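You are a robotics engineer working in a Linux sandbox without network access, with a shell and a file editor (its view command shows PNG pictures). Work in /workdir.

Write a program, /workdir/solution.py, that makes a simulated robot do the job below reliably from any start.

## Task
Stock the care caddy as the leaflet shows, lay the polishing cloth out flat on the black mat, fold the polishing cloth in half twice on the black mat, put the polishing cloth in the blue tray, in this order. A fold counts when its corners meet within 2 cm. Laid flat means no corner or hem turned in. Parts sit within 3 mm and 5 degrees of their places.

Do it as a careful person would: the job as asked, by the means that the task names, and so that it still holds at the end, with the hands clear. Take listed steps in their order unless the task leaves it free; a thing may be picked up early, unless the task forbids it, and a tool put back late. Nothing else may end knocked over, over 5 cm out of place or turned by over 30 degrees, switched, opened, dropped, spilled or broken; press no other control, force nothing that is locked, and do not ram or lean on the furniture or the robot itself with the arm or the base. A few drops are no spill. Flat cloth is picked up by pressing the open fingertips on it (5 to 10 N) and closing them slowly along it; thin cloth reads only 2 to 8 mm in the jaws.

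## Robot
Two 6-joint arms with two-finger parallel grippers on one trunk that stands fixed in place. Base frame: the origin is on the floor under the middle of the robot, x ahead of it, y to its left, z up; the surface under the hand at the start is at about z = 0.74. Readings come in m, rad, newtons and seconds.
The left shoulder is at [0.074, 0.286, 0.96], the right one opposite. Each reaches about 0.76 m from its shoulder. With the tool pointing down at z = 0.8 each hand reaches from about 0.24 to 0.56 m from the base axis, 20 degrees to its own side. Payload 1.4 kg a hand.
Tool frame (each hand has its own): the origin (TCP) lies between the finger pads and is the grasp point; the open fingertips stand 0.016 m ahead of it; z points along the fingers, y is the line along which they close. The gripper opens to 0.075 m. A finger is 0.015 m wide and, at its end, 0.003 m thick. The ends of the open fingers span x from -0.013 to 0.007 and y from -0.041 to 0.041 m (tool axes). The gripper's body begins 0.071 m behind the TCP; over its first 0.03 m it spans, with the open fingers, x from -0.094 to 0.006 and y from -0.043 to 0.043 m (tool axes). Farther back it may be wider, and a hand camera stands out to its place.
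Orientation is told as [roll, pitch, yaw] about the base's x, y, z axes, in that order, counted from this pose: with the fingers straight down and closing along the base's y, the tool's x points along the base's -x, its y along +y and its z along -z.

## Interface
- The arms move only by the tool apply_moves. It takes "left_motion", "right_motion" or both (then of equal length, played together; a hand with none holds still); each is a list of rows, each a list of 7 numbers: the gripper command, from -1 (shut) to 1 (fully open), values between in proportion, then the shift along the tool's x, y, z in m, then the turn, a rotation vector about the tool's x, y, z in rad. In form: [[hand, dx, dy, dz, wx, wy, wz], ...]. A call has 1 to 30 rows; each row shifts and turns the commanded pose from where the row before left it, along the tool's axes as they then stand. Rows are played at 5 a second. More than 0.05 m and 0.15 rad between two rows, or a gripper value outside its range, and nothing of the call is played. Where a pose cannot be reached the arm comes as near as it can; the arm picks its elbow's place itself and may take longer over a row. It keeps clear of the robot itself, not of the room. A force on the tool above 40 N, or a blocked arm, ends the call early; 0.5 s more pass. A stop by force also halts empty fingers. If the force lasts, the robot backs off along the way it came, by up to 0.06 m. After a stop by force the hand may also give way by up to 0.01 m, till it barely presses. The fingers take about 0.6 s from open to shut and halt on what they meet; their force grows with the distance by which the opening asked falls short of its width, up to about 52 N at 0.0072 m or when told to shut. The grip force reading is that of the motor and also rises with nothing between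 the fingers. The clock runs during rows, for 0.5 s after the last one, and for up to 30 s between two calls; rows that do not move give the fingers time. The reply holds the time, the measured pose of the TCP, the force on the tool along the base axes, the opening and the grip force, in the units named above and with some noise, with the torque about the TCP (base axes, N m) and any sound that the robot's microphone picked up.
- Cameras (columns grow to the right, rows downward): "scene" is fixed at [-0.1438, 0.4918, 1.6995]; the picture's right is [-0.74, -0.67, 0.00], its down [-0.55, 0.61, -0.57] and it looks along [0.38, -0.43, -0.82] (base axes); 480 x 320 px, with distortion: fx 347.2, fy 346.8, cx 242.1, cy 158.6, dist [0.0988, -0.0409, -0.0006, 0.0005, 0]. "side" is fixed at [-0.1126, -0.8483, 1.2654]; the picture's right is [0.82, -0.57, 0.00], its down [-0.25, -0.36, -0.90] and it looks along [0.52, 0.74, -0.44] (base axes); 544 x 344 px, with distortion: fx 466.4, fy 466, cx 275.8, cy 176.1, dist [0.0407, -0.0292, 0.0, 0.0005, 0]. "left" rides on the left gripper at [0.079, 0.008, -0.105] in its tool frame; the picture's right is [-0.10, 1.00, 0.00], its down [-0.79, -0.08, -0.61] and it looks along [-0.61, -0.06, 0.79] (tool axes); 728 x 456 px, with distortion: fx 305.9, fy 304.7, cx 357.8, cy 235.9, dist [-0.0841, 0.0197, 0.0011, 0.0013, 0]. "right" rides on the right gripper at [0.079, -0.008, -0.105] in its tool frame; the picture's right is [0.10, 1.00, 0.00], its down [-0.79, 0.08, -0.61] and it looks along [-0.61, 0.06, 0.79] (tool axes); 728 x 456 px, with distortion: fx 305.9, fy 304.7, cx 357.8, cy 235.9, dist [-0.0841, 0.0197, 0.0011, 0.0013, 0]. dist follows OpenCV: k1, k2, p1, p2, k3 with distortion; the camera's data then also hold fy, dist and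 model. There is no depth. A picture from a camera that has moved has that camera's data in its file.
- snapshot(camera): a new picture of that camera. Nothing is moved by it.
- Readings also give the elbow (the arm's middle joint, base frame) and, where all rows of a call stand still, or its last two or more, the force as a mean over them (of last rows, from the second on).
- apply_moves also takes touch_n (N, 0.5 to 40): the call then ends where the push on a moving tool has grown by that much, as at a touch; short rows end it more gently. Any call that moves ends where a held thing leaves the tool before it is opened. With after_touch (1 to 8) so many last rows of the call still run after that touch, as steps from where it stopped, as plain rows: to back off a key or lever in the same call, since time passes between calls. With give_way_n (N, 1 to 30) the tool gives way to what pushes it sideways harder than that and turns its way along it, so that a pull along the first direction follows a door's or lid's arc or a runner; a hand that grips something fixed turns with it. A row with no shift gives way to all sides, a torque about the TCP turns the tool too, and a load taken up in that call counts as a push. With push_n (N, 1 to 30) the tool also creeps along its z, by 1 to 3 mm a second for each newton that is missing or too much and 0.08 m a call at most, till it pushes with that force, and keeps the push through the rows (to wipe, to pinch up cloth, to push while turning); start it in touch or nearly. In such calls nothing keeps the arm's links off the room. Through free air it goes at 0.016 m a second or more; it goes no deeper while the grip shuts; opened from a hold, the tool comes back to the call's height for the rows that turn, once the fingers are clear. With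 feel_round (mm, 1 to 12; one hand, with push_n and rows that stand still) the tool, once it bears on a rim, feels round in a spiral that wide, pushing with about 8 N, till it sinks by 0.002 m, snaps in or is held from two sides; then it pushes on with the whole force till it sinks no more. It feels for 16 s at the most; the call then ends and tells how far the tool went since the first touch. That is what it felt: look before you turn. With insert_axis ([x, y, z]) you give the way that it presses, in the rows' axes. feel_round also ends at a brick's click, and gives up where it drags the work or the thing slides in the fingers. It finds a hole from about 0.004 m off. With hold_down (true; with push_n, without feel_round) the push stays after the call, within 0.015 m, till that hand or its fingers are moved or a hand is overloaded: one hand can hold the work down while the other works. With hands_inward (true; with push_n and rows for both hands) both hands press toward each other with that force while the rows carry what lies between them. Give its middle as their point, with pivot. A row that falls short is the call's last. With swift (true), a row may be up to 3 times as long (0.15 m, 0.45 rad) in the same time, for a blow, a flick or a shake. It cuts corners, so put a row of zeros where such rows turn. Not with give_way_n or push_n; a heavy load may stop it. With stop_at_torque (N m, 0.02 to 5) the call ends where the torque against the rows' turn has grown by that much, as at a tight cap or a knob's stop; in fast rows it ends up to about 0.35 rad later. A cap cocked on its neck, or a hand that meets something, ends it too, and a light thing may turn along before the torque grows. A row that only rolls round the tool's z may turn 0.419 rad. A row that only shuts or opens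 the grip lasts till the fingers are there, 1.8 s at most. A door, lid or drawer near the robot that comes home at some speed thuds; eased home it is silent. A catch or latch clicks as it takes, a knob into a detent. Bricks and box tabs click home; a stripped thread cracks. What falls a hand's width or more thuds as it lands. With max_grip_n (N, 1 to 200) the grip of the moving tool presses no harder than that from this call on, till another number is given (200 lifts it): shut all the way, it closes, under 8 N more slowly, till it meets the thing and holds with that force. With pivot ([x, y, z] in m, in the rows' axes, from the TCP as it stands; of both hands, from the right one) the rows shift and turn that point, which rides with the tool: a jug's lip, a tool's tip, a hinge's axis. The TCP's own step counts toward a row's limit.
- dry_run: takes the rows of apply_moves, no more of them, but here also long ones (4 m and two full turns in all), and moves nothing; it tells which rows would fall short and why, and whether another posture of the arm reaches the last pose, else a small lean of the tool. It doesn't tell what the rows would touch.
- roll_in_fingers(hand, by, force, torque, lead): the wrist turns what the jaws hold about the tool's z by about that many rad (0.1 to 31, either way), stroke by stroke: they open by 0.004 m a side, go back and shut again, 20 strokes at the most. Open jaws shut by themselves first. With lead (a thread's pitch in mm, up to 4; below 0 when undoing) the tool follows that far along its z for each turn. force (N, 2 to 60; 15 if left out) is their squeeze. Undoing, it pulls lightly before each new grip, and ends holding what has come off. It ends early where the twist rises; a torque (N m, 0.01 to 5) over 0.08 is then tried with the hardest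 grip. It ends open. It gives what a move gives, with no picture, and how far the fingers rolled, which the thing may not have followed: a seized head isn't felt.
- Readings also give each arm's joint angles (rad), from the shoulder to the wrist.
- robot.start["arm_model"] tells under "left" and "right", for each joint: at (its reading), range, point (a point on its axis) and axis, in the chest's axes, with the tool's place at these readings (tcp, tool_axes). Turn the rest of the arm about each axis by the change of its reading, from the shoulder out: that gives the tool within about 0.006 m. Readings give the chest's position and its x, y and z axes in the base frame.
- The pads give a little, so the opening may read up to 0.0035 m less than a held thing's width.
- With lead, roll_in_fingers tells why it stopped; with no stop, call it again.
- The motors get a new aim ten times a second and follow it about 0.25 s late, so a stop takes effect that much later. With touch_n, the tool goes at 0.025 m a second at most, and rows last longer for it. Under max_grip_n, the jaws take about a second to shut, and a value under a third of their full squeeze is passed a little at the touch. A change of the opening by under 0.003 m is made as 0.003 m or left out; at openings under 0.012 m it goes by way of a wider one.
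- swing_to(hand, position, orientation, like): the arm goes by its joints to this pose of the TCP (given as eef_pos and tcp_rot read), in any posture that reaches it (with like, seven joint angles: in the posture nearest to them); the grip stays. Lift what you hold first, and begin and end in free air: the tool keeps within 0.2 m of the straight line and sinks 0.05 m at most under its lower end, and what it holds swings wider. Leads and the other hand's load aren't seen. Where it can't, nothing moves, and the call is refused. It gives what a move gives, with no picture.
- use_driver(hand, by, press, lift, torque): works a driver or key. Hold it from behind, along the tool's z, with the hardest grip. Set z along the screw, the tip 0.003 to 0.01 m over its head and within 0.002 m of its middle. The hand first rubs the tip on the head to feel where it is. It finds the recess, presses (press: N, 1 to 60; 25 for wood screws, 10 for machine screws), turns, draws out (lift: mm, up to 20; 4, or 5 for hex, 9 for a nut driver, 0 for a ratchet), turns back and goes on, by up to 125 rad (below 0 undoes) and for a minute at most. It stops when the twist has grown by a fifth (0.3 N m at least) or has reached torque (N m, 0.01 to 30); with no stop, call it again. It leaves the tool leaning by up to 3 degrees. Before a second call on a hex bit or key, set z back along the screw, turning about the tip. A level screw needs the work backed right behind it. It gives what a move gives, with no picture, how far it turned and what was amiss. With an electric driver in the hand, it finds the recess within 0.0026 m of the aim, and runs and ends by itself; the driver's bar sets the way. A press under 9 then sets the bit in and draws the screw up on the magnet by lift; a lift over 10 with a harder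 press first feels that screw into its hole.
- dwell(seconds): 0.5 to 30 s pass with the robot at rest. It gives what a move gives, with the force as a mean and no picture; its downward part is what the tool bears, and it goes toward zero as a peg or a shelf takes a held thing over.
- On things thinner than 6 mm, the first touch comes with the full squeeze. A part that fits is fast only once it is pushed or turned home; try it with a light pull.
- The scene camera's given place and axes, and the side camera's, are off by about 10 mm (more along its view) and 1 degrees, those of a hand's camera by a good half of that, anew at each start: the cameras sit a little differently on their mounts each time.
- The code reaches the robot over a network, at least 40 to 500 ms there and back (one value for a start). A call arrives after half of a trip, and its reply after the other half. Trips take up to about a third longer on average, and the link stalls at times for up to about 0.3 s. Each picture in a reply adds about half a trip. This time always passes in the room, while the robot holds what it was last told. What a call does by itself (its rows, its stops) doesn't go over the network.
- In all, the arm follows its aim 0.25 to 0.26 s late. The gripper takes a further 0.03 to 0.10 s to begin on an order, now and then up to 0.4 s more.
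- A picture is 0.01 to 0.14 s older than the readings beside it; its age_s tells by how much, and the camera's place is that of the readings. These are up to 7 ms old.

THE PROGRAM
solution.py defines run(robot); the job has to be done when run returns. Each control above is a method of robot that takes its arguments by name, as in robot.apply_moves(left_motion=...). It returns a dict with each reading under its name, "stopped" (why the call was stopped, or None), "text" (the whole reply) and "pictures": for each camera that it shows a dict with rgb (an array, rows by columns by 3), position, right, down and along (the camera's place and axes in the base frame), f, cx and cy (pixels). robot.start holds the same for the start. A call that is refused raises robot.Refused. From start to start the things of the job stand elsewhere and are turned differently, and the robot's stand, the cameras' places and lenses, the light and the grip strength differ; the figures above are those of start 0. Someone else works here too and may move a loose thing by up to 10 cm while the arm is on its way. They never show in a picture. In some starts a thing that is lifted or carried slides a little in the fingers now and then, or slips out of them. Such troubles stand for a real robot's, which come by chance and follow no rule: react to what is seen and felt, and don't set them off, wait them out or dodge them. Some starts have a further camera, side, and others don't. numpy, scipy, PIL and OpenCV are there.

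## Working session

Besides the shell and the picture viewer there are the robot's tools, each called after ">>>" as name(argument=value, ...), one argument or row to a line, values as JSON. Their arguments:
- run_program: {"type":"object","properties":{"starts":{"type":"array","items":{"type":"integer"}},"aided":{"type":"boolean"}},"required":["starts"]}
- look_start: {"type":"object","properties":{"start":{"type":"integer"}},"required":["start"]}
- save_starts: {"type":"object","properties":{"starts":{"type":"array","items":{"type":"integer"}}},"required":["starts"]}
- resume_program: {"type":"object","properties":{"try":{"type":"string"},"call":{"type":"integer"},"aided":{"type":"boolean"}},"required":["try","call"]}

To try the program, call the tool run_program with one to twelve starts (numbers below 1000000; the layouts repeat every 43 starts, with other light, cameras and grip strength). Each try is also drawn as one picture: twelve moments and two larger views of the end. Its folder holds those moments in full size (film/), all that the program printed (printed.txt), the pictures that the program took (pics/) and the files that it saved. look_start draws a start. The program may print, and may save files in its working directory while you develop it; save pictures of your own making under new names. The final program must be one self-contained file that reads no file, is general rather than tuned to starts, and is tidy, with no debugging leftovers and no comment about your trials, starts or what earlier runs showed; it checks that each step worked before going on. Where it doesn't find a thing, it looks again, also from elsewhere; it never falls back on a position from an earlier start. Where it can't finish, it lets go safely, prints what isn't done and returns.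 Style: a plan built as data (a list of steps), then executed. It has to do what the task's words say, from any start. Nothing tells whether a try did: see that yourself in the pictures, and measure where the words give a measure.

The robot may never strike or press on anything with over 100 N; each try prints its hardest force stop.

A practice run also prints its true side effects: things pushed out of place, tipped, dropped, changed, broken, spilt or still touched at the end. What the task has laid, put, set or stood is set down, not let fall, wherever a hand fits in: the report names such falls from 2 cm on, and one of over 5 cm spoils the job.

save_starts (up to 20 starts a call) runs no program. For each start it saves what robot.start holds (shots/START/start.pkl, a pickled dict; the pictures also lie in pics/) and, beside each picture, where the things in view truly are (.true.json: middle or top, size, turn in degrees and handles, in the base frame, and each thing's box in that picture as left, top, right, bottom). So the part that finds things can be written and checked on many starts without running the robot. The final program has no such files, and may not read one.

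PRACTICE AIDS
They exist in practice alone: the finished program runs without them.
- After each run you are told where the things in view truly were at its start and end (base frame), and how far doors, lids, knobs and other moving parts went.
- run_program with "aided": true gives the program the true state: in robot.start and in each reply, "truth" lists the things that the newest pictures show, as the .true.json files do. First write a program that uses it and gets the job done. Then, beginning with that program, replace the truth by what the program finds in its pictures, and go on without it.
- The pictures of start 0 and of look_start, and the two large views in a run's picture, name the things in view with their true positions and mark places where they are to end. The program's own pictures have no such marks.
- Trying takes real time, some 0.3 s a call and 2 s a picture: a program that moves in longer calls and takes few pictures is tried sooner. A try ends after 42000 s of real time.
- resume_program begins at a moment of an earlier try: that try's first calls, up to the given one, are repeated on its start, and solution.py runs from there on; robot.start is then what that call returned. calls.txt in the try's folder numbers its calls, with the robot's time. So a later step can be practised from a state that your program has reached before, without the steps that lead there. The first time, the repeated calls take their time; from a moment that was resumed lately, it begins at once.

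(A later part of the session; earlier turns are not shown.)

View /workdir/view/a.png

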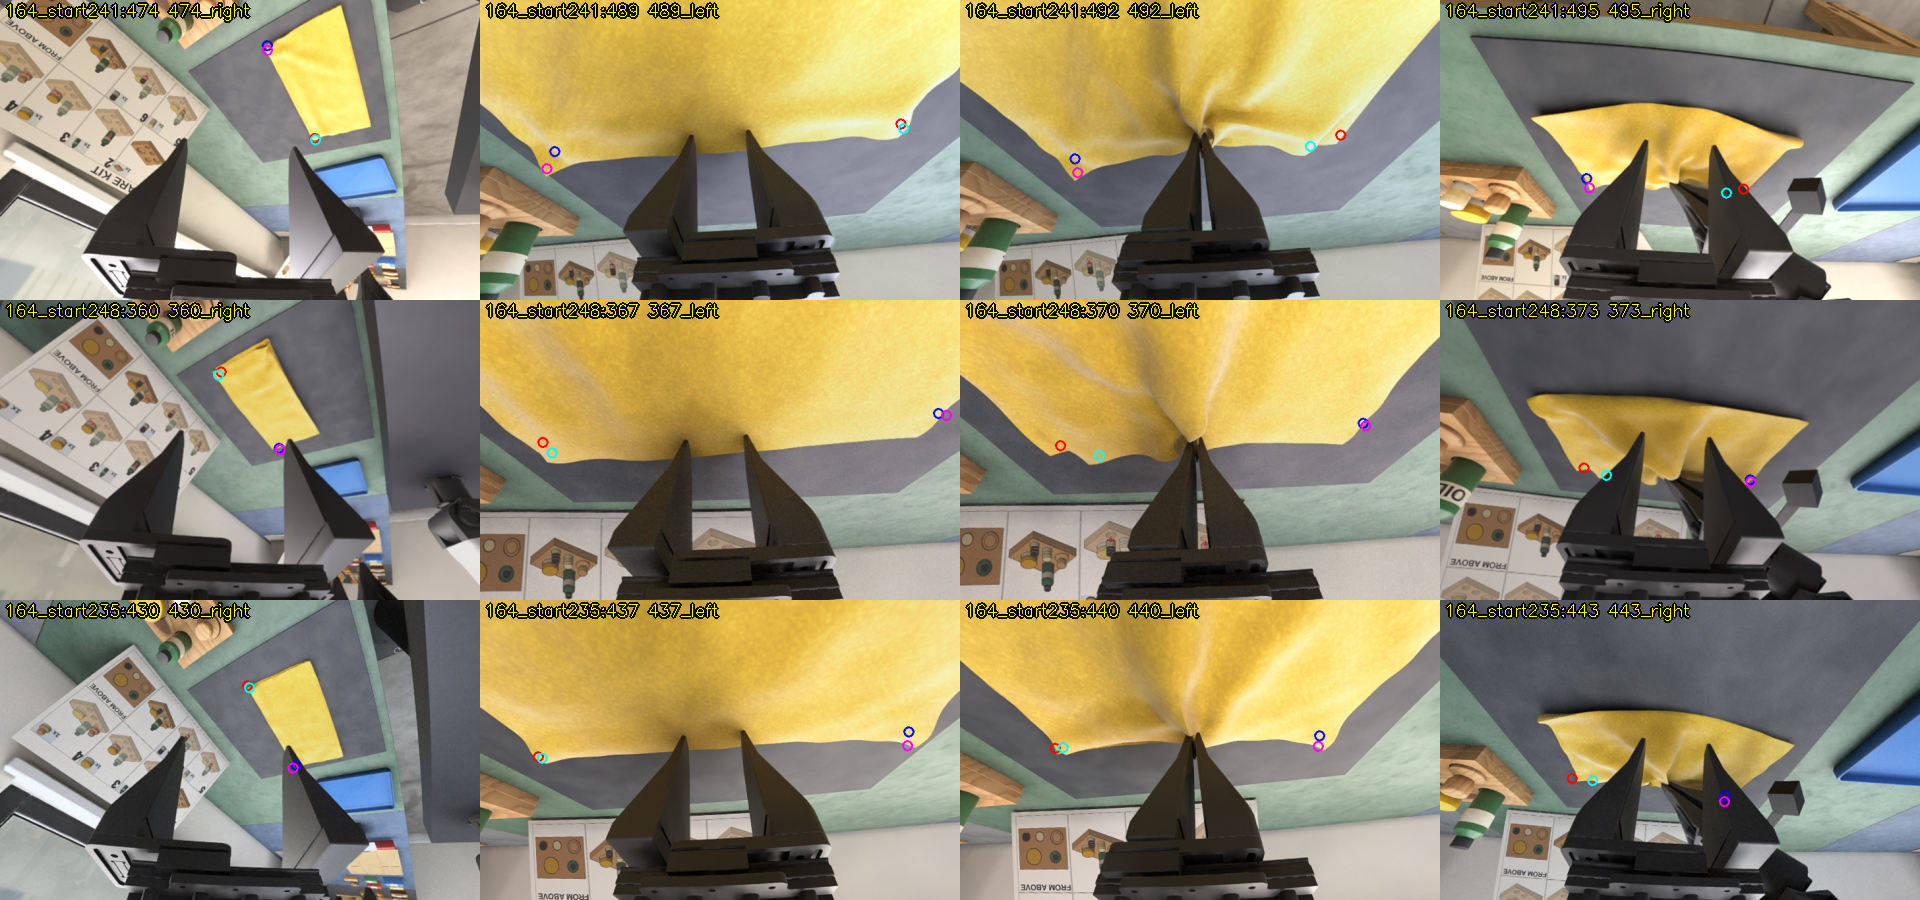

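```bash
cd /workdir && tail -n 75 dev/resume.txt | cut -c1-230; ls -t dev/x_*.py | head -30; ls *.md notes* dev/*.md 2>/dev/null
```

```text
089 055_start9 158 look('F');f8(h);look('G')
090 055_start31 168 look('F');f8(h);look('G')
091 055_start9 158 look('F');f8(h);look('G')
092 055_start31 168 look('F');f9(h,e=3);look('G')
093 055_start9 158 look('F');f9(h,e=4);look('G')
094 055_start9 158 look('F');f10(h,e=4);look('G')
095 055_start10 102 look('F');f10(h,e=4);look('G')
096 055_start31 168 look('F');e1(h,[(0,10,60,12),(-85,18,60,12),(85,7,45,2)]);look('F')
097 055_start10 102 look('F');e1(h,[(0,18,50,10),(-85,7,60,2),(85,7,45,14)]);look('F')
098 055_start31 168 look('F');f11(h,e=4);look('G')
099 055_start9 158 look('F');f11(h,e=4);look('G')
100 055_start10 102 look('F');f11(h,e=4,W1=36);look('G')
101 055_start31 168 look('F');e2(h,[(0,10,55,14,25),(-85,10,55,14,25),(85,15,55,14,25)]);look('F')
102 055_start10 102 look('F');e2(h,[(0,10,55,16,-25),(-85,10,55,16,-25),(85,10,55,16,25)]);look('F')
103 055_start9 158 look('F');e2(h,[(0,10,55,18,25),(-85,10,55,18,-25),(85,10,55,18,0)]);look('F')
104 055_start31 148 look();upto(10);plan[9].__dict__.update(tries=1,fall_back=None);plan[8].__dict__.update(fall_back=None);8
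105 104_start31 171 look('G');h.fold_again();look('G')
106 055_start9 141 look();upto(10);plan[9].__dict__.update(tries=1,fall_back=None);plan[8].__dict__.update(fall_back=None);8
107 055_start10 83 look();upto(10);plan[9].__dict__.update(tries=1,fall_back=None);plan[8].__dict__.update(fall_back=None);8
108 055_start10 83 look();g1(h,55,(0.41,-0.075));look('F');g2(h);look('G')
109 055_start9 141 look();g1(h,55,(0.39,-0.075));look('F');g2(h);look('G')
110 107_start10 106 look('F');s1(h);look('G')
111 107_start10 106 look('F');s1(h,1);look('G')
112 104_start31 171 look('F');s1(h,-1,yn=45);look('G')
113 107_start10 106 look('F');s2(h,1);look('G')
114 104_start31 171 look('F');s2(h,-1);look('G')
115 107_start10 106 look('F');s3(h,1,lays=(P1,P2,P3));look('G')
116 104_start31 171 look('F');s3(h,-1,lays=(P1,P2,P3));look('G')
117 104_start31 171 look('F');iron(h);look('F');s3(h,-1,lays=(P2,));look('G')
118 cloth
119 118_start4 258 look('F');p1(h);look('G')
120 118_start4 258 look('F');p1(h,W=70,W2=30);look('G')
121 118_start4 258 look('F');p1(h,W=55,W2=16);look('G')
122 118_start4 258 look('F');p1(h,W=70,W2=30);look('G')
123 118_start4 258 look('F');p1(h,-1,W=74,W2=30,inset=8,roll=63,depth=15);look('G')
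124 118_start4 258 look('F');p1(h,W=70,W2=30,aside=-16);look('G')
125 118_start4 258 look('F');p1(h,W=70,W2=30,aside=-5,high=0.6,lead=35);look('G')
126 118_start4 258 look('F');p1(h,W=70,W2=30,twist=35,lead=25);look('G')
127 118_start4 258 look('F');p2(h);look('G')
128 118_start4 258 look('F');p2(h,W=48,edge=4,aside=8,high=0.8,zs=10);look('G')
129 118_start4 258 look('F');p3(h);look('F');p3(h,roll=24,Wi=52,depth=8);look('F')
130 118_start5 123 look();place(h);look();f1(h);look('F')
131 118_start5 123 look();r1(h);look('F')
132 118_start5 123 look();hump1(h,'left',2,3,45,0);hump1(h,'right',1,0,60,0);hump1(h,'left',3,0,55,14);hump1(h,'right',0,3,70,22);look('F')
133 118_start5 123 look();edge1(h,3,32);edge1(h,0,25);edge1(h,2,19);edge1(h,1,13);look('F')
134 118_start5 123 look();m1(h,32,stops=(2,3,4,5,6,7,8,9));look('F')
135 118_start5 123 look();knob(STOPS=[4,5,6,7]);h.fold_once();look('F');h.fold_again();look('G');h.put_away();look('T')
136 135_start5 155 look('F');h.fold_again();look('G');h.put_away();look('T')
137 135_start5 155 look('F');knob(BESIDE=0.045,SHRINK=0.002);h.fold_again();look('G')
138 135_start5 155 look('F');knob(BESIDE=0.048,SHRINK=0.004,KEEP=0.5);h.fold_again();look('G')
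139 135_start5 155 look('F');knob(BESIDE=0.048,SHRINK=0.008,KEEP=1.0,HUMP_TO=0.024,DEEP=0.023,CLEAR=0.002,SHORT=0.028);h.fold_again();look('G')
140 135_start5 155 look('F');rockhump(h,'left');rockhump(h,'right',F=18.0)
141 135_start5 155 look('F');arch2(h);look('G')
142 135_start5 155 look('F');lift2(h);look('G')
143 135_start5 155 look('F');lift2(h);look('G')
144 135_start5 155 look('F');h.fold_again();look('G');h.put_away();look('T')
145 135_start5 155 look('F');h.fold_again();look('G');h.put_away();look('T')
146 135_start5 155 look('F');h.fold_again();look('G');h.put_away();look('T')
147 146_start5 175 again(h);look('G');h.put_away();look('T')
148 146_start5 175 again(h);look('G');h.put_away();look('T')
149 146_start5 175 again(h);look('G')
150 cloth
151 cloth
152 118_start5 123 look();knob(SPARE=0.005);h.fold_once();look('F');far1(h);look('F');far1(h,dy=50);look('F');far1(h,dy=-40,out=-3,W=40);look('F')
153 118_start5 123 look();knob(WATCH=False);h.fold_once();knob(WATCH=True);look('F');sweep(h);nearp(h);checkpoint(c,h);lay2(h,stops=(3,6));look('G')
154 153_start5 146 look('F');sweep(h,ll=35);nearp(h);checkpoint(c,h);lay2(h,stops=(3,6));look('G')
155 153_start5 146 look('F');sweep(h,ll=32);nearp(h);checkpoint(c,h);lay2(h,stops=(3,6));look('G')
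156 118_start5 123 look();f1r(h);look('F');farp(h);strip(h);checkpoint(c,h);lay2(h,stops=(3,),rolls=(0,0),end=0.14);look('G')
157 153_start5 146 look('F');ruck(h);onruck(h);lay1(h,roll=0.4);look('G')
158 153_start5 146 look('F');farstrip(h);nearp(h,ry=0,rl=22,inset=10);checkpoint(c,h);lay2(h,stops=(3,),rolls=(0,0.2),end=0.14);look('G')
159 118_start5 123 look();knob(WATCH=False);h.fold_once();knob(WATCH=True);look('F');h.fold_again();look('G')
160 153_start5 146 look('F');h.fold_again();look('G')
161 153_start5 146 look('F');h.fold_again();look('G');h.put_away();look('T')
162 cloth
163 153_start5 146 look('F');h.fold_again();look('G')
dev/x_late.py
dev/x_dev.py
dev/x_v.py
dev/x_a.py
dev/x_k.py
dev/x_smoke.py
dev/x_r.py
dev/x_q.py
dev/x_smoke2.py
dev/x_p.py
dev/x_h.py
dev/x_s.py
dev/x_sim.py
dev/x_two.py
dev/x_e.py
dev/x_c.py
dev/x_run.py
dev/x_stock.py
dev/x_fric.py
dev/x_dry.py
dev/x_g.py
dev/x_f.py
dev/x_lib.py
dev/x_common.py
dev/x_iron.py
dev/x_fold3.py
dev/x_fold2.py
dev/x_fold1.py
dev/x_cloth5.py
dev/x_cloth4.py
```

```bash
cd /workdir && sed -n 1,75p dev/resume.txt | head -n -60 | cut -c1-150 | head -40; for r in $(seq 56 158); do d=$(ls -d runs/$(printf %03d $r)_start* 2>/dev/null); n=$(echo $d | wc -w); [ $n = 1 ] && echo "$r $(grep "^$(printf %03d $r) " dev/resume.txt | cut -d' ' -f4- | sed "s/look('[FGT]');*//g; s/look();*//g" | cut -c1-50) => $(grep 'STATE G' $d/log.txt | tail -1 | sed -E 's/.*(MAX [0-9]+|MEET [^ ]*).*/\1/' | cut -c1-40)"; done
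```

```text
067 055_start10 83 look();f1(h,45,6,-6,False,LEVEL=0);look('F')
068 055_start10 83 look();f1(h,33,6,-6)
069 055_start10 83 look();f1(h,53,6,-6)
070 055_start10 83 look();f1(h,68,6,-6)
071 055_start10 102 look('F');f2(h);look('G')
072 055_start10 102 look('F');f2(h,s1=40,pre=False,W2=60,F2=7);look('G')
073 055_start9 158 look('F');f2(h);look('G')
074 055_start31 168 look('F');f2(h);look('G')
075 055_start10 102 look('F');f3(h)
076 055_start9 158 look('F');f3(h)
077 055_start31 168 look('F');f3(h)
078 055_start10 102 look('F');f4(h)
079 055_start31 168 look('F');f4(h,drag=45)
080 055_start10 102 look('F');f5(h)
081 055_start31 168 look('F');f5(h,drag=40,e=7)
56  => 
57  => 
58  => 
59  => 
60  => 
61  => 
62  => 
63  => 
64  => MEET {10:12,20:30,21:22,30:16,31:10,32:2
65  => 
66  => 
67 f1(h,45,6,-6,False,LEVEL=0); => 
68 f1(h,33,6,-6) => 
69 f1(h,53,6,-6) => 
70 f1(h,68,6,-6) => 
71 f2(h); => MEET {10:83,20:92,21:97,32:64}
72 f2(h,s1=40,pre=False,W2=60,F2=7); => MEET {10:65,20:50,21:21,30:11,31:56,32:4
73 f2(h); => MEET {10:14,20:17,21:3,30:24,31:26,32:27
74 f2(h); => MEET {10:87,20:109,21:25,30:92,31:103}
75 f3(h) => 
76 f3(h) => 
77 f3(h) => 
78 f4(h) => 
79 f4(h,drag=45) => 
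80 f5(h) => 
81 f5(h,drag=40,e=7) => 
82 f5(h,stops=(112,76)) => 
83 f6(h); => MEET {10:86,20:60,21:27,30:67,31:100,32:
84 f6(h,drag=30,e=7); => MEET {10:21,20:46,21:32,30:25,31:21,32:2
85 f6(h); => MEET {10:39,20:74,21:35,30:16,31:44,32:7
86 f7(h,ROLL(100)); => MEET {21:2,30:18}
87 f7(h,ROLL(100)); => MEET {10:23,20:68,21:88,30:64,31:84,32:4
88 f8(h); => MEET {10:6,32:4}
89 f8(h); => MEET {10:58,20:74,21:19,32:114}
90 f8(h); => MEET {10:25,20:26,21:23,30:23,31:21,32:4
91 f8(h); => MEET {10:2,20:27,21:25,30:25,31:24,32:24
92 f9(h,e=3); => MEET {10:9,32:4}
93 f9(h,e=4); => MEET {10:50,20:69,21:24,30:32,31:69,32:9
94 f10(h,e=4); => MEET {20:107,21:97,30:108,31:97,32:9}
95 f10(h,e=4); => MEET {10:33,20:17,21:44,30:13,31:40,32:2
96 e1(h,[(0,10,60,12),(-85,18,60,12),(85,7,45,2)]); => 
97 e1(h,[(0,18,50,10),(-85,7,60,2),(85,7,45,14)]); => 
98 f11(h,e=4); => MEET {10:29,20:21,21:25,30:15,31:20,32:7
99 f11(h,e=4); => MEET {10:23,20:21,21:25,30:32,31:36,32:1
100 f11(h,e=4,W1=36); => MEET {10:17,20:25,21:11,30:69,31:82,32:8
101 e2(h,[(0,10,55,14,25),(-85,10,55,14,25),(85,15,55, => 
102 e2(h,[(0,10,55,16,-25),(-85,10,55,16,-25),(85,10,5 => 
103 e2(h,[(0,10,55,18,25),(-85,10,55,18,-25),(85,10,55 => 
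104 upto(10);plan[9].__dict__.update(tries=1,fall_back => 
105 h.fold_again(); => MEET {10:17,20:18,21:34,30:26,31:38,32:1
106 upto(10);plan[9].__dict__.update(tries=1,fall_back => MEET {10:27,20:29,21:24,30:25,31:32,32:2
107 upto(10);plan[9].__dict__.update(tries=1,fall_back => MEET {10:39,20:48,21:10,30:67,31:29,32:2
108 g1(h,55,(0.41,-0.075));g2(h); => MEET {10:15,20:35,21:20,30:37,31:23,32:5
109 g1(h,55,(0.39,-0.075));g2(h); => MEET {}
110 s1(h); => MEET {21:2,30:5}
111 s1(h,1); => MEET {10:11,20:14,21:19,30:11,31:14,32:1
112 s1(h,-1,yn=45); => MEET {10:28,20:14,21:29,30:18,31:32,32:4
113 s2(h,1); => MEET {10:25,20:27,21:4,30:33,31:32,32:30
114 s2(h,-1); => MEET {10:3,20:41,21:40,30:45,31:44,32:17
115 s3(h,1,lays=(P1,P2,P3)); => MEET {10:20,20:38,21:50,30:9,31:16,32:35
116 s3(h,-1,lays=(P1,P2,P3)); => MEET {10:38,20:31,21:23,30:48,31:27,32:1
117 iron(h);s3(h,-1,lays=(P2,)); => MEET {10:39,20:5,21:38,30:9,31:46,32:8}
119 p1(h); => MEET {10:14,30:4,31:14}
120 p1(h,W=70,W2=30); => MEET {21:5,30:6}
121 p1(h,W=55,W2=16); => MEET {21:10,30:6}
122 p1(h,W=70,W2=30); => MAX 27
123 p1(h,-1,W=74,W2=30,inset=8,roll=63,depth=15); => MEET {10:33,20:29,21:5}
124 p1(h,W=70,W2=30,aside=-16); => MEET {10:18,20:116,30:4,31:16,32:119}
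125 p1(h,W=70,W2=30,aside=-5,high=0.6,lead=35); => MAX 16
126 p1(h,W=70,W2=30,twist=35,lead=25); => MAX 24
127 p2(h); => MEET {10:32,21:101,30:6,31:37}
128 p2(h,W=48,edge=4,aside=8,high=0.8,zs=10); => MEET {10:37,21:98,30:5,31:41}
129 p3(h);p3(h,roll=24,Wi=52,depth=8); => 
130 place(h);f1(h); => 
131 r1(h); => 
132 hump1(h,'left',2,3,45,0);hump1(h,'right',1,0,60,0) => 
133 edge1(h,3,32);edge1(h,0,25);edge1(h,2,19);edge1(h, => 
134 m1(h,32,stops=(2,3,4,5,6,7,8,9)); => 
135 knob(STOPS=[4,5,6,7]);h.fold_once();h.fold_again() => MEET {21:10,30:4}
136 h.fold_again();h.put_away(); => MAX 36
137 knob(BESIDE=0.045,SHRINK=0.002);h.fold_again(); => MEET {21:5,30:3}
138 knob(BESIDE=0.048,SHRINK=0.004,KEEP=0.5);h.fold_ag => MEET {20:10,30:4,32:9}
139 knob(BESIDE=0.048,SHRINK=0.008,KEEP=1.0,HUMP_TO=0. => MEET {20:15,30:4,32:18}
140 rockhump(h,'left');rockhump(h,'right',F=18.0) => 
141 arch2(h); => MEET {21:10,30:4}
142 lift2(h); => MEET {21:10,30:4}
143 lift2(h); => MAX 32
144 h.fold_again();h.put_away(); => MAX 120
145 h.fold_again();h.put_away(); => MAX 18
146 h.fold_again();h.put_away(); => MAX 17
147 again(h);h.put_away(); => MEET {21:4,30:4}
148 again(h);h.put_away(); => MAX 60
149 again(h); => MAX 17
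152 knob(SPARE=0.005);h.fold_once();far1(h);far1(h,dy= => 
153 knob(WATCH=False);h.fold_once();knob(WATCH=True);s => 
154 sweep(h,ll=35);nearp(h);checkpoint(c,h);lay2(h,sto => 
155 sweep(h,ll=32);nearp(h);checkpoint(c,h);lay2(h,sto => MAX 79
156 f1r(h);farp(h);strip(h);checkpoint(c,h);lay2(h,sto => MAX 68
157 ruck(h);onruck(h);lay1(h,roll=0.4); => MAX 48
158 farstrip(h);nearp(h,ry=0,rl=22,inset=10);checkpoin => MAX 48
```

```bash
cd /workdir && for f in dev/x_f.py dev/x_g.py dev/x_e.py dev/x_s.py dev/x_p.py dev/x_q.py dev/x_r.py dev/x_k.py dev/x_a.py; do echo "## $f"; grep -A1 -E "^def " $f | grep -E '^def |"""|#' | cut -c1-210; done
```

```text
## dev/x_f.py
def seen_corners(h, view, expected, within=0.03):
def expected_dirs(points, bulk):
def settle(c, poses, force):
def close(c, sides, W, rows=5):
def legs(c, s, pts, along):
def fold1(c, h, near, way=-1, W=0.045, force=7, inset=0.012, taut=0.008, wipe=0.025):
def release(c, sides, way, wipe, W=0.045):
def strip_ends(f, p, e, along):
    """extent of the strip along its length, near its fold edge and near its open edge"""
def fold2(c, h, near, s1=0.012, W1=0.075, lift=0.04, share=0.5, W2=0.05, f2=3, wipe=0.025, sg=1, drag=0.06, bias=0.0035, tilt=0.0):
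def carry(c, h, kind='drag', W=0.04, force=6):
## dev/x_g.py
def square_up(c, h, depth=0.012, w=0.018, force=6, s='right', W=0.07, inw=None):
def carry2(c, h, kind, W=0.06, force=6, depth=0.022):
## dev/x_e.py
def peek(h, side, corner, inward, t, k, yaw=None):
def setup(h, i):
def down(h, side, pose, width=0.0):
def snap(h, side, corner, k, t):
def posed(h, side, p, ridge, width, far=None):
def skim(h, i, rises=(0.003, 0.002), start=0.045, end=0.03, across=True):
def flip(h, a, b):
def drag(h, side, a, by, force=5):
def edge(h, i):
def untuck2(h, i, depth=0.085, high=0.06):
def run(robot):
## dev/x_s.py
def slanted(h, side, point, yaw, width, want=0.0, roll=0.0, rolls=(0, -10, 10, -20, 20, -30, 30), skip=()):
    """poses with the tips at a point closing across yaw, sorted by how far they lean; roll>0 tips the top of the hand outward"""
def duo(h, points, yaws, width, **k):
def pairs(): return ' '.join('%d,%d/%d,%d' % (*a, *b) for a, b in _STATE.pop('pairs', []))
def f1_plan(h, far, way, middle, yaw, half=0.1245, W=0.045):
def tilted(h, side, point, yaw, width, most=62, level_only=False):
    """poses with the tips at a point, tilted from fingers-down at this yaw, least tilt first"""
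def duo2(h, points, yaws, widths, weights=(1, 1), level_only=(False, False), margin=0.008):
def nose(h, side, corner, inward, yaw, W, depth, F, pose=None, lift=0.02):
def s1(h, e=-1, W=62, depth=22, F=7.0, yn=90, drag=40, high=125, stop=0, over=0, op=30, Wn=45):
def second(h, side, pose, corner, inward, W, depth, F):
def s2(h, e=-1, W=55, depth=20, F=7.0, yn=45, high=105, over=0, op=30, Wn=50, turn=(90, 60), two=True, wipe=0, tilt=0):
def s3(h, e=-1, W=55, depth=20, F=7.0, yn=45, lays=(P1,), over=0, op=30, Wn=55, span=112, fold='near', lift=290, first=True):
def iron(h, F=6.0, inset=8, fold='near'):
## dev/x_p.py
def page(point, inward, roll, lean=0.0):
def watch(h, side, name, B, o=None):
def p1(h, e=1, W=70, W2=48, F=10.0, inset=10, roll=60, lean=10, depth=13, Wi=38, aside=0, stop=0, slack=0.12, r2=0.98, wipe=35, zend=14, zin=0.5, high=1.0, twist=0, lead=0, short=17):
def p2(h, e=1, side='left', W=42, edge=7, F=10.0, lean=10, aside=0, high=0.6, lead=35, short=17, zend=11, op=44, wipe=70, zs=8, stop=0, slack=0.12, more=()):
def p3(h, roll=32, Wi=44, depth=10, keep=0.0, W=70, W2=30, F=10.0, inset=10, aside=-5, zin=0.5, lean=0):
## dev/x_q.py
def facing(point, inward, turn, roll, lean):
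def watch(h, sides, name, B, o=None):
def place(h):
def f1(h, W=70, W2=30, F=8.0, g=53, inset=10, lean=23, depth=13, Wi=46, high=0.6, lead=35, short=17, zend=14, wipe=30, op=16, wing=45, stop=0, zw=4):
## dev/x_r.py
def page(point, inward, roll, lean=0.0):
def watch(h, side, name, B, o=None):
def r1(h, W=70, W2=24, F=8.0, inset=10, roll=60, lean=10, depth=13, Wi=38, aside=0, stop=0, slack=0.12, r2=0.98, wipe=35, zend=14, zin=0.5, high=0.6, lead=35, short=17):
def profile(cloth, corner, inward, along):
def hump1(h, side, ci, cj, W, W2, g=53, inset=10, F=8.0, keep=1.0):
    """hump on the hem from corner ci toward corner cj"""
def facing(point, inward, turn, roll, lean):
def edge1(h, ci, bite, W=40, g=10, F=7.0, roll=2, keep=0.0, stages=(0.55, 0.25), rise=0, lean=None):
    """edge pinch across the near or far hem at corner ci"""
def m1(h, W=45, F=7.0, inset=17, lay=None, stops=(), wipe=25, speed=0.13):
## dev/x_k.py
def bear(h, side, pose, force, rounds=2):
def rockhump(h, side, beside=0.05, F=10.0, W=0.07, W2=0.028, amp=4.0, keep=0.5, scan=True):
def arch2(h, inset=0.06, beside=0.047, W=0.062, W2=0.045, F=19.0, lean=0.6, jaws=0.03, deep=0.018, clear=0.002, short=0.024, ahead_by=0.0, turn=True):
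def turn_over(h, start, end, last, ahead, inward, high=0.6):
def lift2(h, inset=0.028, W=0.042, out=0.003, F=7.0, H=0.045, lean=0.75, beside=0.03, enter=0.04, jaws=0.045, deep=0.02, clear=0.004, short=0.026, high=0.6):
## dev/x_a.py
def far1(h, dy=0, W=48, out=6, F=7.0, ll=25, ly=-90, keep=1.0, lift=40, hold=False):
def sweep(h, ll=30, W=46, out=5, F=7.0, keep=1.0, bias=0.035):
def nearp(h, ry=10, rl=32, W=38, inset=17):
def lay2(h, back=0.19, end=0.16, rolls=(0.3, 0.3), apartness=0.0, stops=(3,)):
def f1r(h, spare=5, xe=0.47, rolls=(0.2, 0.4, 0.4, 0.35, 0.3, 0.2), back=0.195):
def farp(h, W=38, inset=16, roll=48):
def strip(h, rl=25, W=38, depth=11, F=7.0):
def ruck(h, side='right', W=46, inset=8, high=70, on=15, low=22, op=40):
def onruck(h, side='right', at=75, W=55, hold=True):
def lay1(h, side='right', back=0.19, end=0.13, roll=0.6, stops=(3, 6)):
def farstrip(h, lean=28, W=38, depth=5, F=7.0, roll=48, after=8):
```

```bash
cd /workdir; ls; wc -l src/*; cat src/l_folding.py
```

```text
__pycache__
bak_src_052
bak_src_054
bak_src_055
bak_src_063
bak_src_103
bak_src_117
bak_src_134
bak_src_143
bak_src_149
bak_src_158
bak_src_160
bak_src_162
bak_src_164
dev
pics
py
runs
shots
solution.py
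src
src_old
start0
view
   170 src/a_base.py
   187 src/b_motion.py
   202 src/c_view.py
   213 src/d_landmarks.py
   106 src/e_calibration.py
    87 src/e_room.py
   242 src/f_cell.py
   143 src/g_cloth_sight.py
   257 src/h_cloth_hands.py
   153 src/i_part_sight.py
   432 src/j_stocking.py
   275 src/k_spreading.py
   276 src/l_folding.py
    78 src/m_plan.py
  2821 total


def rolled(axes, toward, roll):
    """These axes, tipped so that the fingers point that way by this angle, or by each of several."""
    return rot(np.multiply.outer(roll, np.cross(toward, UP))) @ axes


class Folding(Spreading):
    """Folding the flat cloth twice, and putting it away."""

    # The way of the fingers as they lay the doubled cloth down, as (distance before the end, height, roll).
    LAYING = [(0.215, 0.18, 0.35), (0.215, 0.14, 0.7), (0.13, 0.11, 0.7), (0.07, 0.07, 0.6), (0.03, 0.032, 0.5), (0.0, 0.012, 0.4)]
    HEMS, HEM_WIDTH, HEM_INSET = {"left": [2, 3], "right": [0, 1]}, 0.038, 0.017
    HEEL, ASIDE = FINGER_TIP[0], 0.96
    FAR_INSET, FAR_FORCE, FOLD_INSET, BELOW = 0.018, 10.0, 0.011, 0.004
    EDGE_ROLL, JAWS = 1.05, 0.045

    def is_halved(self):
        quad = self.quad
        return self.on_mat() and quad.fill > 0.94 and quad.dent < 0.008 and 0.13 < quad.box.min() < 0.156 and 0.275 < quad.size[1] < 0.3

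    def is_bundle(self):
        """Whether the cloth has about the shape that two folds give it."""
        return 0.015 < self.seen.area < 0.024 and self.quad.fill > 0.78 and self.quad.box.max() < 0.18

    def is_quartered(self):
        return self.is_bundle() and self.on_mat() and self.quad.fill > 0.925 and self.quad.dent < 0.009 and self.quad.box.max() < 0.159

    def in_tray_axes(self, points):
        return apply(inverse(level_frame(self.cell.tray.place)), points)[..., :2]

    def is_over_tray(self):
        return self.is_bundle() and np.abs(self.in_tray_axes(self.seen.middle)).max() < 0.07

    def is_in_tray(self):
        return self.is_bundle() and np.abs(self.in_tray_axes(self.seen.outline)).max() < Tray.half[0] + 0.003

    def edge_middle(self, side, near, inward):
        """The middle of the cloth's edge near a point, from a close picture."""
        cloth, across = self.close_up(side, near + 0.04 * inward, 0.2), np.cross(UP, inward)
        offsets = cloth.outline[cloth.free] - near
        depth, aside = offsets @ inward, offsets @ across
        edge = (np.abs(aside) < 0.045) & (np.abs(depth) < 0.045)
        start = np.median(depth[edge]) if edge.sum() > 10 else np.nan
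        ends = [(np.abs(depth - start - 0.05) < 0.028) & (sign * aside > 0.03) for sign in (-1, 1)]
        if min(end.sum() for end in ends) < 15:
            raise Hindered("the cloth is not where it was seen")
        right, left = [np.polyfit(depth[end] - start, aside[end], 1)[1] for end in ends]
        return at_height(near + start * inward + (left + right) / 2 * across, MAT_Z)

    def let_slip(self, sides, way, wipe=0.038):
        """Opens the fingers a little, and draws them off the cloth's edge so that they lay it flat."""
        self.cell.set_grips(dict.fromkeys(sides, grip_for(0.018)), 3)
        self.cell.shift(dict.fromkeys(sides, wipe * way), speed=0.06)
        self.lift_off(sides)

    def hem_tracks(self, side, hem):
        """Tracks on which a hand lifts the cloth by the middle of a side hem, and lays it down square to the robot."""
        cell, quad, sign = self.cell, self.quad, self.hands[side].sign
        inward = level(quad.yaw - sign * math.pi / 2)
        point = at_height(hem + self.HEM_INSET * inward, MAT_Z)
        end = np.array([max(self.middle[0] - 0.135, 0.325), self.best_place()[1] + sign * (apart(point, quad.middle) + 0.005), MAT_Z])
        stations = [(point + rise * UP, quad.yaw, 0.0) for rise in (0.07, 0.13, 0.18)]
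        stations += [(end + [back, 0, rise], 0.0, roll) for back, rise, roll in self.LAYING]
        tracks = []
        for askew, lean in itertools.product((0.0, 0.2, 0.4), (0.15, 0.27, 0.0)):
            turn = -sign * (math.pi / 2 - askew)
            first = with_tips_at(point, tool_axes(quad.yaw + turn, lean))
            if cell.room_at(side, first, self.HEM_WIDTH) > 0.002:
                poses = [cell.leaning(side, spot, rolled(tool_axes(yaw + turn, lean), level(0.0), roll), width=0.01) for spot, yaw, roll in stations]
                if not any(pose is None for pose in poses):
                    tracks.append(Track(side, Grasp(point, inward), 3 * askew + abs(lean - 0.15), [first] + poses))
        return tracks

    def pinch_hems(self, tracks):
        """Each hand pinches its hem in the middle; one that misses tries again."""
        self.hover({track.side: track.poses[0] for track in tracks}, self.HEM_WIDTH, 0.11)
        for _ in range(3):
            poses = {}
            for track in tracks:
                middle = self.edge_middle(track.side, track.grasp.point, track.grasp.inward)
                poses[track.side] = with_tips_at(middle + self.HEM_INSET * track.grasp.inward, track.poses[0][:3, :3])
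            held = self.pinch(poses, self.HEM_WIDTH, self.FORCE, 0.022)
            tracks = [track for track in tracks if track.side not in held]
            if not tracks:
                return
            self.cell.move({track.side: self.cell.above(track.side, track.poses[0], 0.09) for track in tracks},
                           {track.side: grip_for(self.HEM_WIDTH) for track in tracks}, rest=2)
        raise Hindered("the cloth did not come up in the fingers")

    def fold_once(self):
        """Both hands lift the cloth by the middles of its side hems, and lay it down with the fold toward the robot."""
        team = self.pick(self.teams({side: self.hem_tracks(side, self.quad.corners[self.HEMS[side]].mean(axis=0)) for side in SIDES}, 8))
        self.pinch_hems(team)
        spare = (apart(*[self.cell.tips(side) for side in SIDES]) - apart(*[track.grasp.point for track in team])) / 2
        stage(self, SIDES, 'pinched')
        self.carry({track.side: [shifted(pose, -spare * track.grasp.inward) for pose in track.poses[1:]] for track in team})
        stage(self, SIDES, 'lay9')
        self.let_slip(SIDES, level(math.pi))

    def tilted(self, points, inward, roll, leans=(0.17, 0.35, 0.0, 0.52, -0.17), width=0.02):
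        """The left hand's axes, rolled toward inward by as nearly this much as it can, with which it can be at all these points."""
        changes, leans = np.radians(np.arange(-45, 61, 5)), np.array(leans)
        axes = np.array([rolled(tool_axes(heading(inward) + math.pi / 2, lean), inward, roll + changes) for lean in leans])
        fitting = np.all([self.cell.room_at("left", with_tips_at(point, axes), width) > 0.003 for point in np.atleast_2d(points)], axis=0)
        if not fitting.any():
            raise Hindered("the hands cannot get at the cloth there")
        costs = np.abs(changes) + 0.6 * np.abs(leans - leans[0])[:, None]
        return axes[fitting][np.argmin(costs[fitting])]

    def sight_corner(self, side, i):
        """A corner of the cloth, as this hand's camera shows it from where it is."""
        near = self.quad.corners[i]
        corner = self.close_up(side, near, 0.12).corner(near, self.quad.inwards[i], 0.033)
        if corner is None:
            raise Hindered("the cloth is not where it was seen")
        return at_height(corner, MAT_Z)

    @staticmethod
    def astride(edge, axes, width):
        """The pose with these axes whose lower fingertip is at this point."""
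        return with_tips_at(edge - (width / 2 + 0.003) * axes[:, 1], axes)

    def edge_beyond(self, heel, ahead):
        """How far the cloth's far edge lies beyond the left fingers' heels, as they stand on it or next to it."""
        cloth = Footprint([self.cell.look("left")], heel, 0.06, heel[2], step=0.0005)
        depth, aside = (cloth.outline[cloth.free] - heel).dot(np.column_stack([ahead, np.cross(UP, ahead)])).T
        near = (np.abs(aside) < 0.04) & (np.abs(depth - 0.01) < 0.035)
        if near.sum() < 30:
            raise Hindered("the cloth is not where it was seen")
        return np.percentile(depth[near], 30)

    def stand_on_edge(self, pose, ahead, inset):
        """Sets the left fingers' heels down lightly, again and again till they stand this far inside the edge and in line with the pose."""
        cell, left, aim = self.cell, np.cross(UP, ahead), pose
        for _ in range(5):
            cell.move({"left": [raised(aim, 0.026), raised(aim, -0.004)]}, speed=0.1, rest=1)
            heel = apply(cell.pose("left"), self.HEEL)
            tag('edge')
            deep, aside = self.edge_beyond(heel, ahead) - inset, (heel - apply(pose, self.HEEL)) @ left
            tag('do')
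            say('   stand', I(heel - apply(pose, self.HEEL)), 'deep', I(deep * 10), 'aside', I(aside * 10), 'tilt', I(cell.pose('left')[2, 1] - pose[2, 1]), 'F', self.hands['left'].force.round(1))
            if self.hands["left"].force[2] < 2 and heel[2] > MAT_Z + 0.0042:
                aim = raised(aim, -0.004)
            elif abs(deep) < 0.004 and abs(aside) < 0.003:
                break
            else:
                aim = shifted(aim, 0.8 * (deep * ahead - aside * left))

    def pinch_far_hems(self, far, near, ahead):
        """The left hand pinches both layers' hems with the heels of its leaning fingers, and rolls out of the other's way."""
        cell, yaw, left = self.cell, heading(ahead), np.cross(UP, ahead)
        poses = [frame(axes, far - axes @ self.HEEL) for axes in tool_axes(yaw, np.radians(np.arange(14, 43, 4)))]
        beyond = 0.02 * (level(cell.radial("left", far)) + UP)
        pose = next((pose for pose in poses if cell.room_at("left", shifted(pose, beyond), 0.04) > 0.002), None)
        if pose is None:
            raise Hindered("the hands cannot get at the cloth there")
        cell.travel({"left": cell.above("left", shifted(pose, -0.02 * ahead), 0.09), "right": cell.stance("right", near + [0.03, -0.18, 0.16], yaw)},
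                    {"left": self.HEM_WIDTH, "right": self.WIDTH}, rest=1)
        tag('st hover')
        view = self.view_of_mat("left")
        tag('do')
        pose = shifted(pose @ view.mount @ inverse(view.pose) @ view.tool, -(self.FAR_INSET + 0.002) * ahead)
        say('   lean', round(math.degrees(math.acos(-pose[2, 2]))))
        for _ in range(3):
            self.stand_on_edge(pose, ahead, self.FAR_INSET)
            self.bear({"left": pose}, self.FAR_FORCE)
            pressed(self, pose, ahead)
            if self.gather({"left": frame(pose[:3, :3], cell.pose("left")[:3, 3])}, self.HEM_WIDTH, 0.016):
                stage(self, ["left"], 'far')
                tips = at_height(cell.tips("left"), MAT_Z + 0.018)
                return cell.move({"left": with_tips_at(tips, rolled(tool_axes(yaw, 0.12), -left, self.ASIDE))}, speed=0.1, rest=1)
            cell.set_grips({"left": grip_for(self.HEM_WIDTH)}, 3)
            cell.shift({"left": 0.025 * UP}, speed=0.1)
            stage(self, ["left"], 'again')
        raise Hindered("the cloth did not come up in the fingers")

    def pinch_fold(self, near, ahead):
        """The right hand pinches the fold by its middle, and leaves a little more to the half that will lie below."""
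        cell, left, axes = self.cell, np.cross(UP, ahead), tool_axes(heading(ahead), 0.22)
        for _ in range(3):
            cell.move({"right": with_tips_at(near + 0.065 * UP, axes)}, {"right": grip_for(self.WIDTH)}, rest=1)
            tag('st near')
            cloth = self.close_up("right", near + 0.06 * ahead, 0.2)
            tag('do')
            ends = [self.tip_in(cloth, near + 0.03 * ahead + sign * 0.135 * left, sign * left - ahead, 0.07) for sign in (-1, 1)]
            middle = np.mean(ends, axis=0)
            depth, aside = (cloth.outline[cloth.free] - middle).dot(np.column_stack([ahead, left])).T
            edge = np.min(depth[np.abs(aside) < 0.04], initial=0.0)
            edge = np.median(depth[(np.abs(np.abs(aside) - 0.025) < 0.012) & (depth < edge + 0.03)])
            say('   near', I(middle - near), 'edge', I(edge), 'ends', I(apart(*ends)), I(ends[1] - ends[0]), 'hand', I(cell.tips('left') - middle))
            point = at_height(middle + (edge + self.FOLD_INSET) * ahead - self.BELOW * left, MAT_Z)
            if self.pinch({"right": with_tips_at(point, axes)}, self.WIDTH, self.FORCE, 0.018):
                return
        raise Hindered("the cloth did not come up in the fingers")

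    def fold_again(self):
        """Both hands lift the halved cloth by the middles of its long edges, and lay it down with the new fold toward the tray."""
        ahead = level(self.quad.yaw)
        far, near = [at_height(self.quad.corners[ends].mean(axis=0), MAT_Z) for ends in ([1, 2], [0, 3])]
        self.pinch_far_hems(far, near, ahead)
        self.pinch_fold(near, ahead)
        stage(self, ['right'], 'pinched')
        self.lay_over()

    def lay_over(self):
        cell, left = self.cell, level(math.pi / 2)
        poses = {side: cell.pose(side) for side in SIDES}
        middle, span = np.mean([cell.tips(side) for side in SIDES], axis=0), cell.tips("left") - cell.tips("right")
        end = at_height([middle[0], np.clip(0.1, self.middle[1] - 0.01, self.middle[1] + 0.125)], MAT_Z)
        stations = [(at_height(middle, MAT_Z + rise), share) for rise, share in ((0.07, 0.0), (0.13, 0.0), (0.175, 0.5))]
        stations += [(end - min(back, 0.2) * left + rise * UP, 1.0) for back, rise, _ in self.LAYING]
        ways = {}
        for side, pose in poses.items():
            turns = [rot(-share * heading(span) * UP) for _, share in stations]
            offset = self.hands[side].sign * (apart(span, np.zeros(3)) - 0.002) / 2 * level(heading(span))
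            ways[side] = [cell.leaning(side, point + turn @ offset, rot(-share * self.quad.yaw * UP) @ pose[:3, :3], width=0.01) for (point, share), turn in zip(stations, turns)]
        if any(pose is None for way in ways.values() for pose in way):
            raise Hindered("the hands cannot get at the cloth there")
        self.carry({side: way[:3] for side, way in ways.items()})
        stage(self, ['right', 'left'], 'lay3')
        self.carry({side: way[3:] for side, way in ways.items()})
        stage(self, ['right', 'left'], 'lay9')
        self.let_slip(SIDES, left)

    def take_edge(self, edge, inward):
        """Slides the left hand's lower finger under the folded cloth's rounded edge, while the other comes straight down on it."""
        cell = self.cell
        axes = self.tilted([edge + depth * inward + 0.022 * UP for depth in (-0.01, 0.025)], inward, self.EDGE_ROLL, width=self.JAWS)
        over, before = [self.astride(edge - back * inward + rise * UP, axes, self.JAWS) for back, rise in ((0.03, 0.04), (0.02, 0.0))]
        cell.travel({"left": over}, {"left": self.JAWS})
        cell.move({"left": before}, speed=0.12, rest=1)
        slant, widths = abs(axes[:, 1] @ inward), np.linspace(self.JAWS, 0, 8)
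        poses = [self.astride(edge + (0.032 - slant * width) * inward - 0.002 * UP, axes, width) for width in widths]
        cell.move({"left": poses[0]}, speed=0.06, rest=1)
        cell.rig.play({"left": [(cell.arms["left"].reading_for(pose), grip_for(width)) for pose, width in zip(poses, widths)]})
        cell.set_grips({"left": -1.0})
        if not self.holds("left"):
            cell.move({"left": over}, {"left": grip_for(self.JAWS)})
            raise Hindered("the cloth's edge did not come between the fingers")

    def find_tray(self):
        view = self.cell.look_at("left", self.cell.tray.place, 0.04, 0.26)
        self.cell.tray = self.cell.find(Tray, "left", [view], ndimage.binary_dilation(view.cached(clothiness) > 0.7, iterations=4))
        return view

    def find_in_tray(self):
        view = self.find_tray()
        self.seen = self.look_round(at_height(self.cell.tray.place, MAT_Z), [view])
        if self.seen.area < 0.006 or not self.seen.free.all():
            return self.find()
        self.quad = Quad(self.seen)

    def centre_in_tray(self):
        middle = at_height(self.cell.tray.place, MAT_Z)
        off = (self.seen.middle - middle) * [1, 1, 0]
        self.drag(["left"], self.seen.middle - 0.035 * unit(off), -off)

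    def put_away(self):
        """The left hand takes the folded cloth by its second fold, and draws it over the rim into the tray."""
        cell, quad = self.cell, self.quad
        self.find_tray()
        inward, beside = level(quad.yaw - math.pi / 2), (quad.corners[3] - quad.corners[2]) / 2
        point = at_height(quad.corners[2] + beside, MAT_Z + 0.01)
        self.hover({"left": with_tips_at(point, self.tilted(point, inward, 0.0))}, 0.07, 0.09)
        fold = self.sight_corner("left", 2) + beside
        along = level(wrap(cell.tray.place[2], math.pi / 2) + math.pi / 2)
        end = at_height(cell.tray.place, MAT_Z) + 0.06 * along
        stations = [(fold + 0.02 * inward + 0.045 * UP, inward, 0.9)] + [(end - back * along + rise * UP, -along, roll) for back, rise, roll in (
            (0.15, 0.055, 0.6), (0.05, 0.05, 0.3), (0.0, 0.03, 0.2), (0.0, 0.018, 0.2))]
        way = [with_tips_at(point, self.tilted(point, toward, roll)) for point, toward, roll in stations]
        self.take_edge(fold, inward)
        self.carry({"left": way[:2]}, 0.1)
        self.carry({"left": way[2:]}, 0.1)
        cell.set_grips({"left": grip_for(0.03)}, 3)
        self.lift_off(["left"])
```

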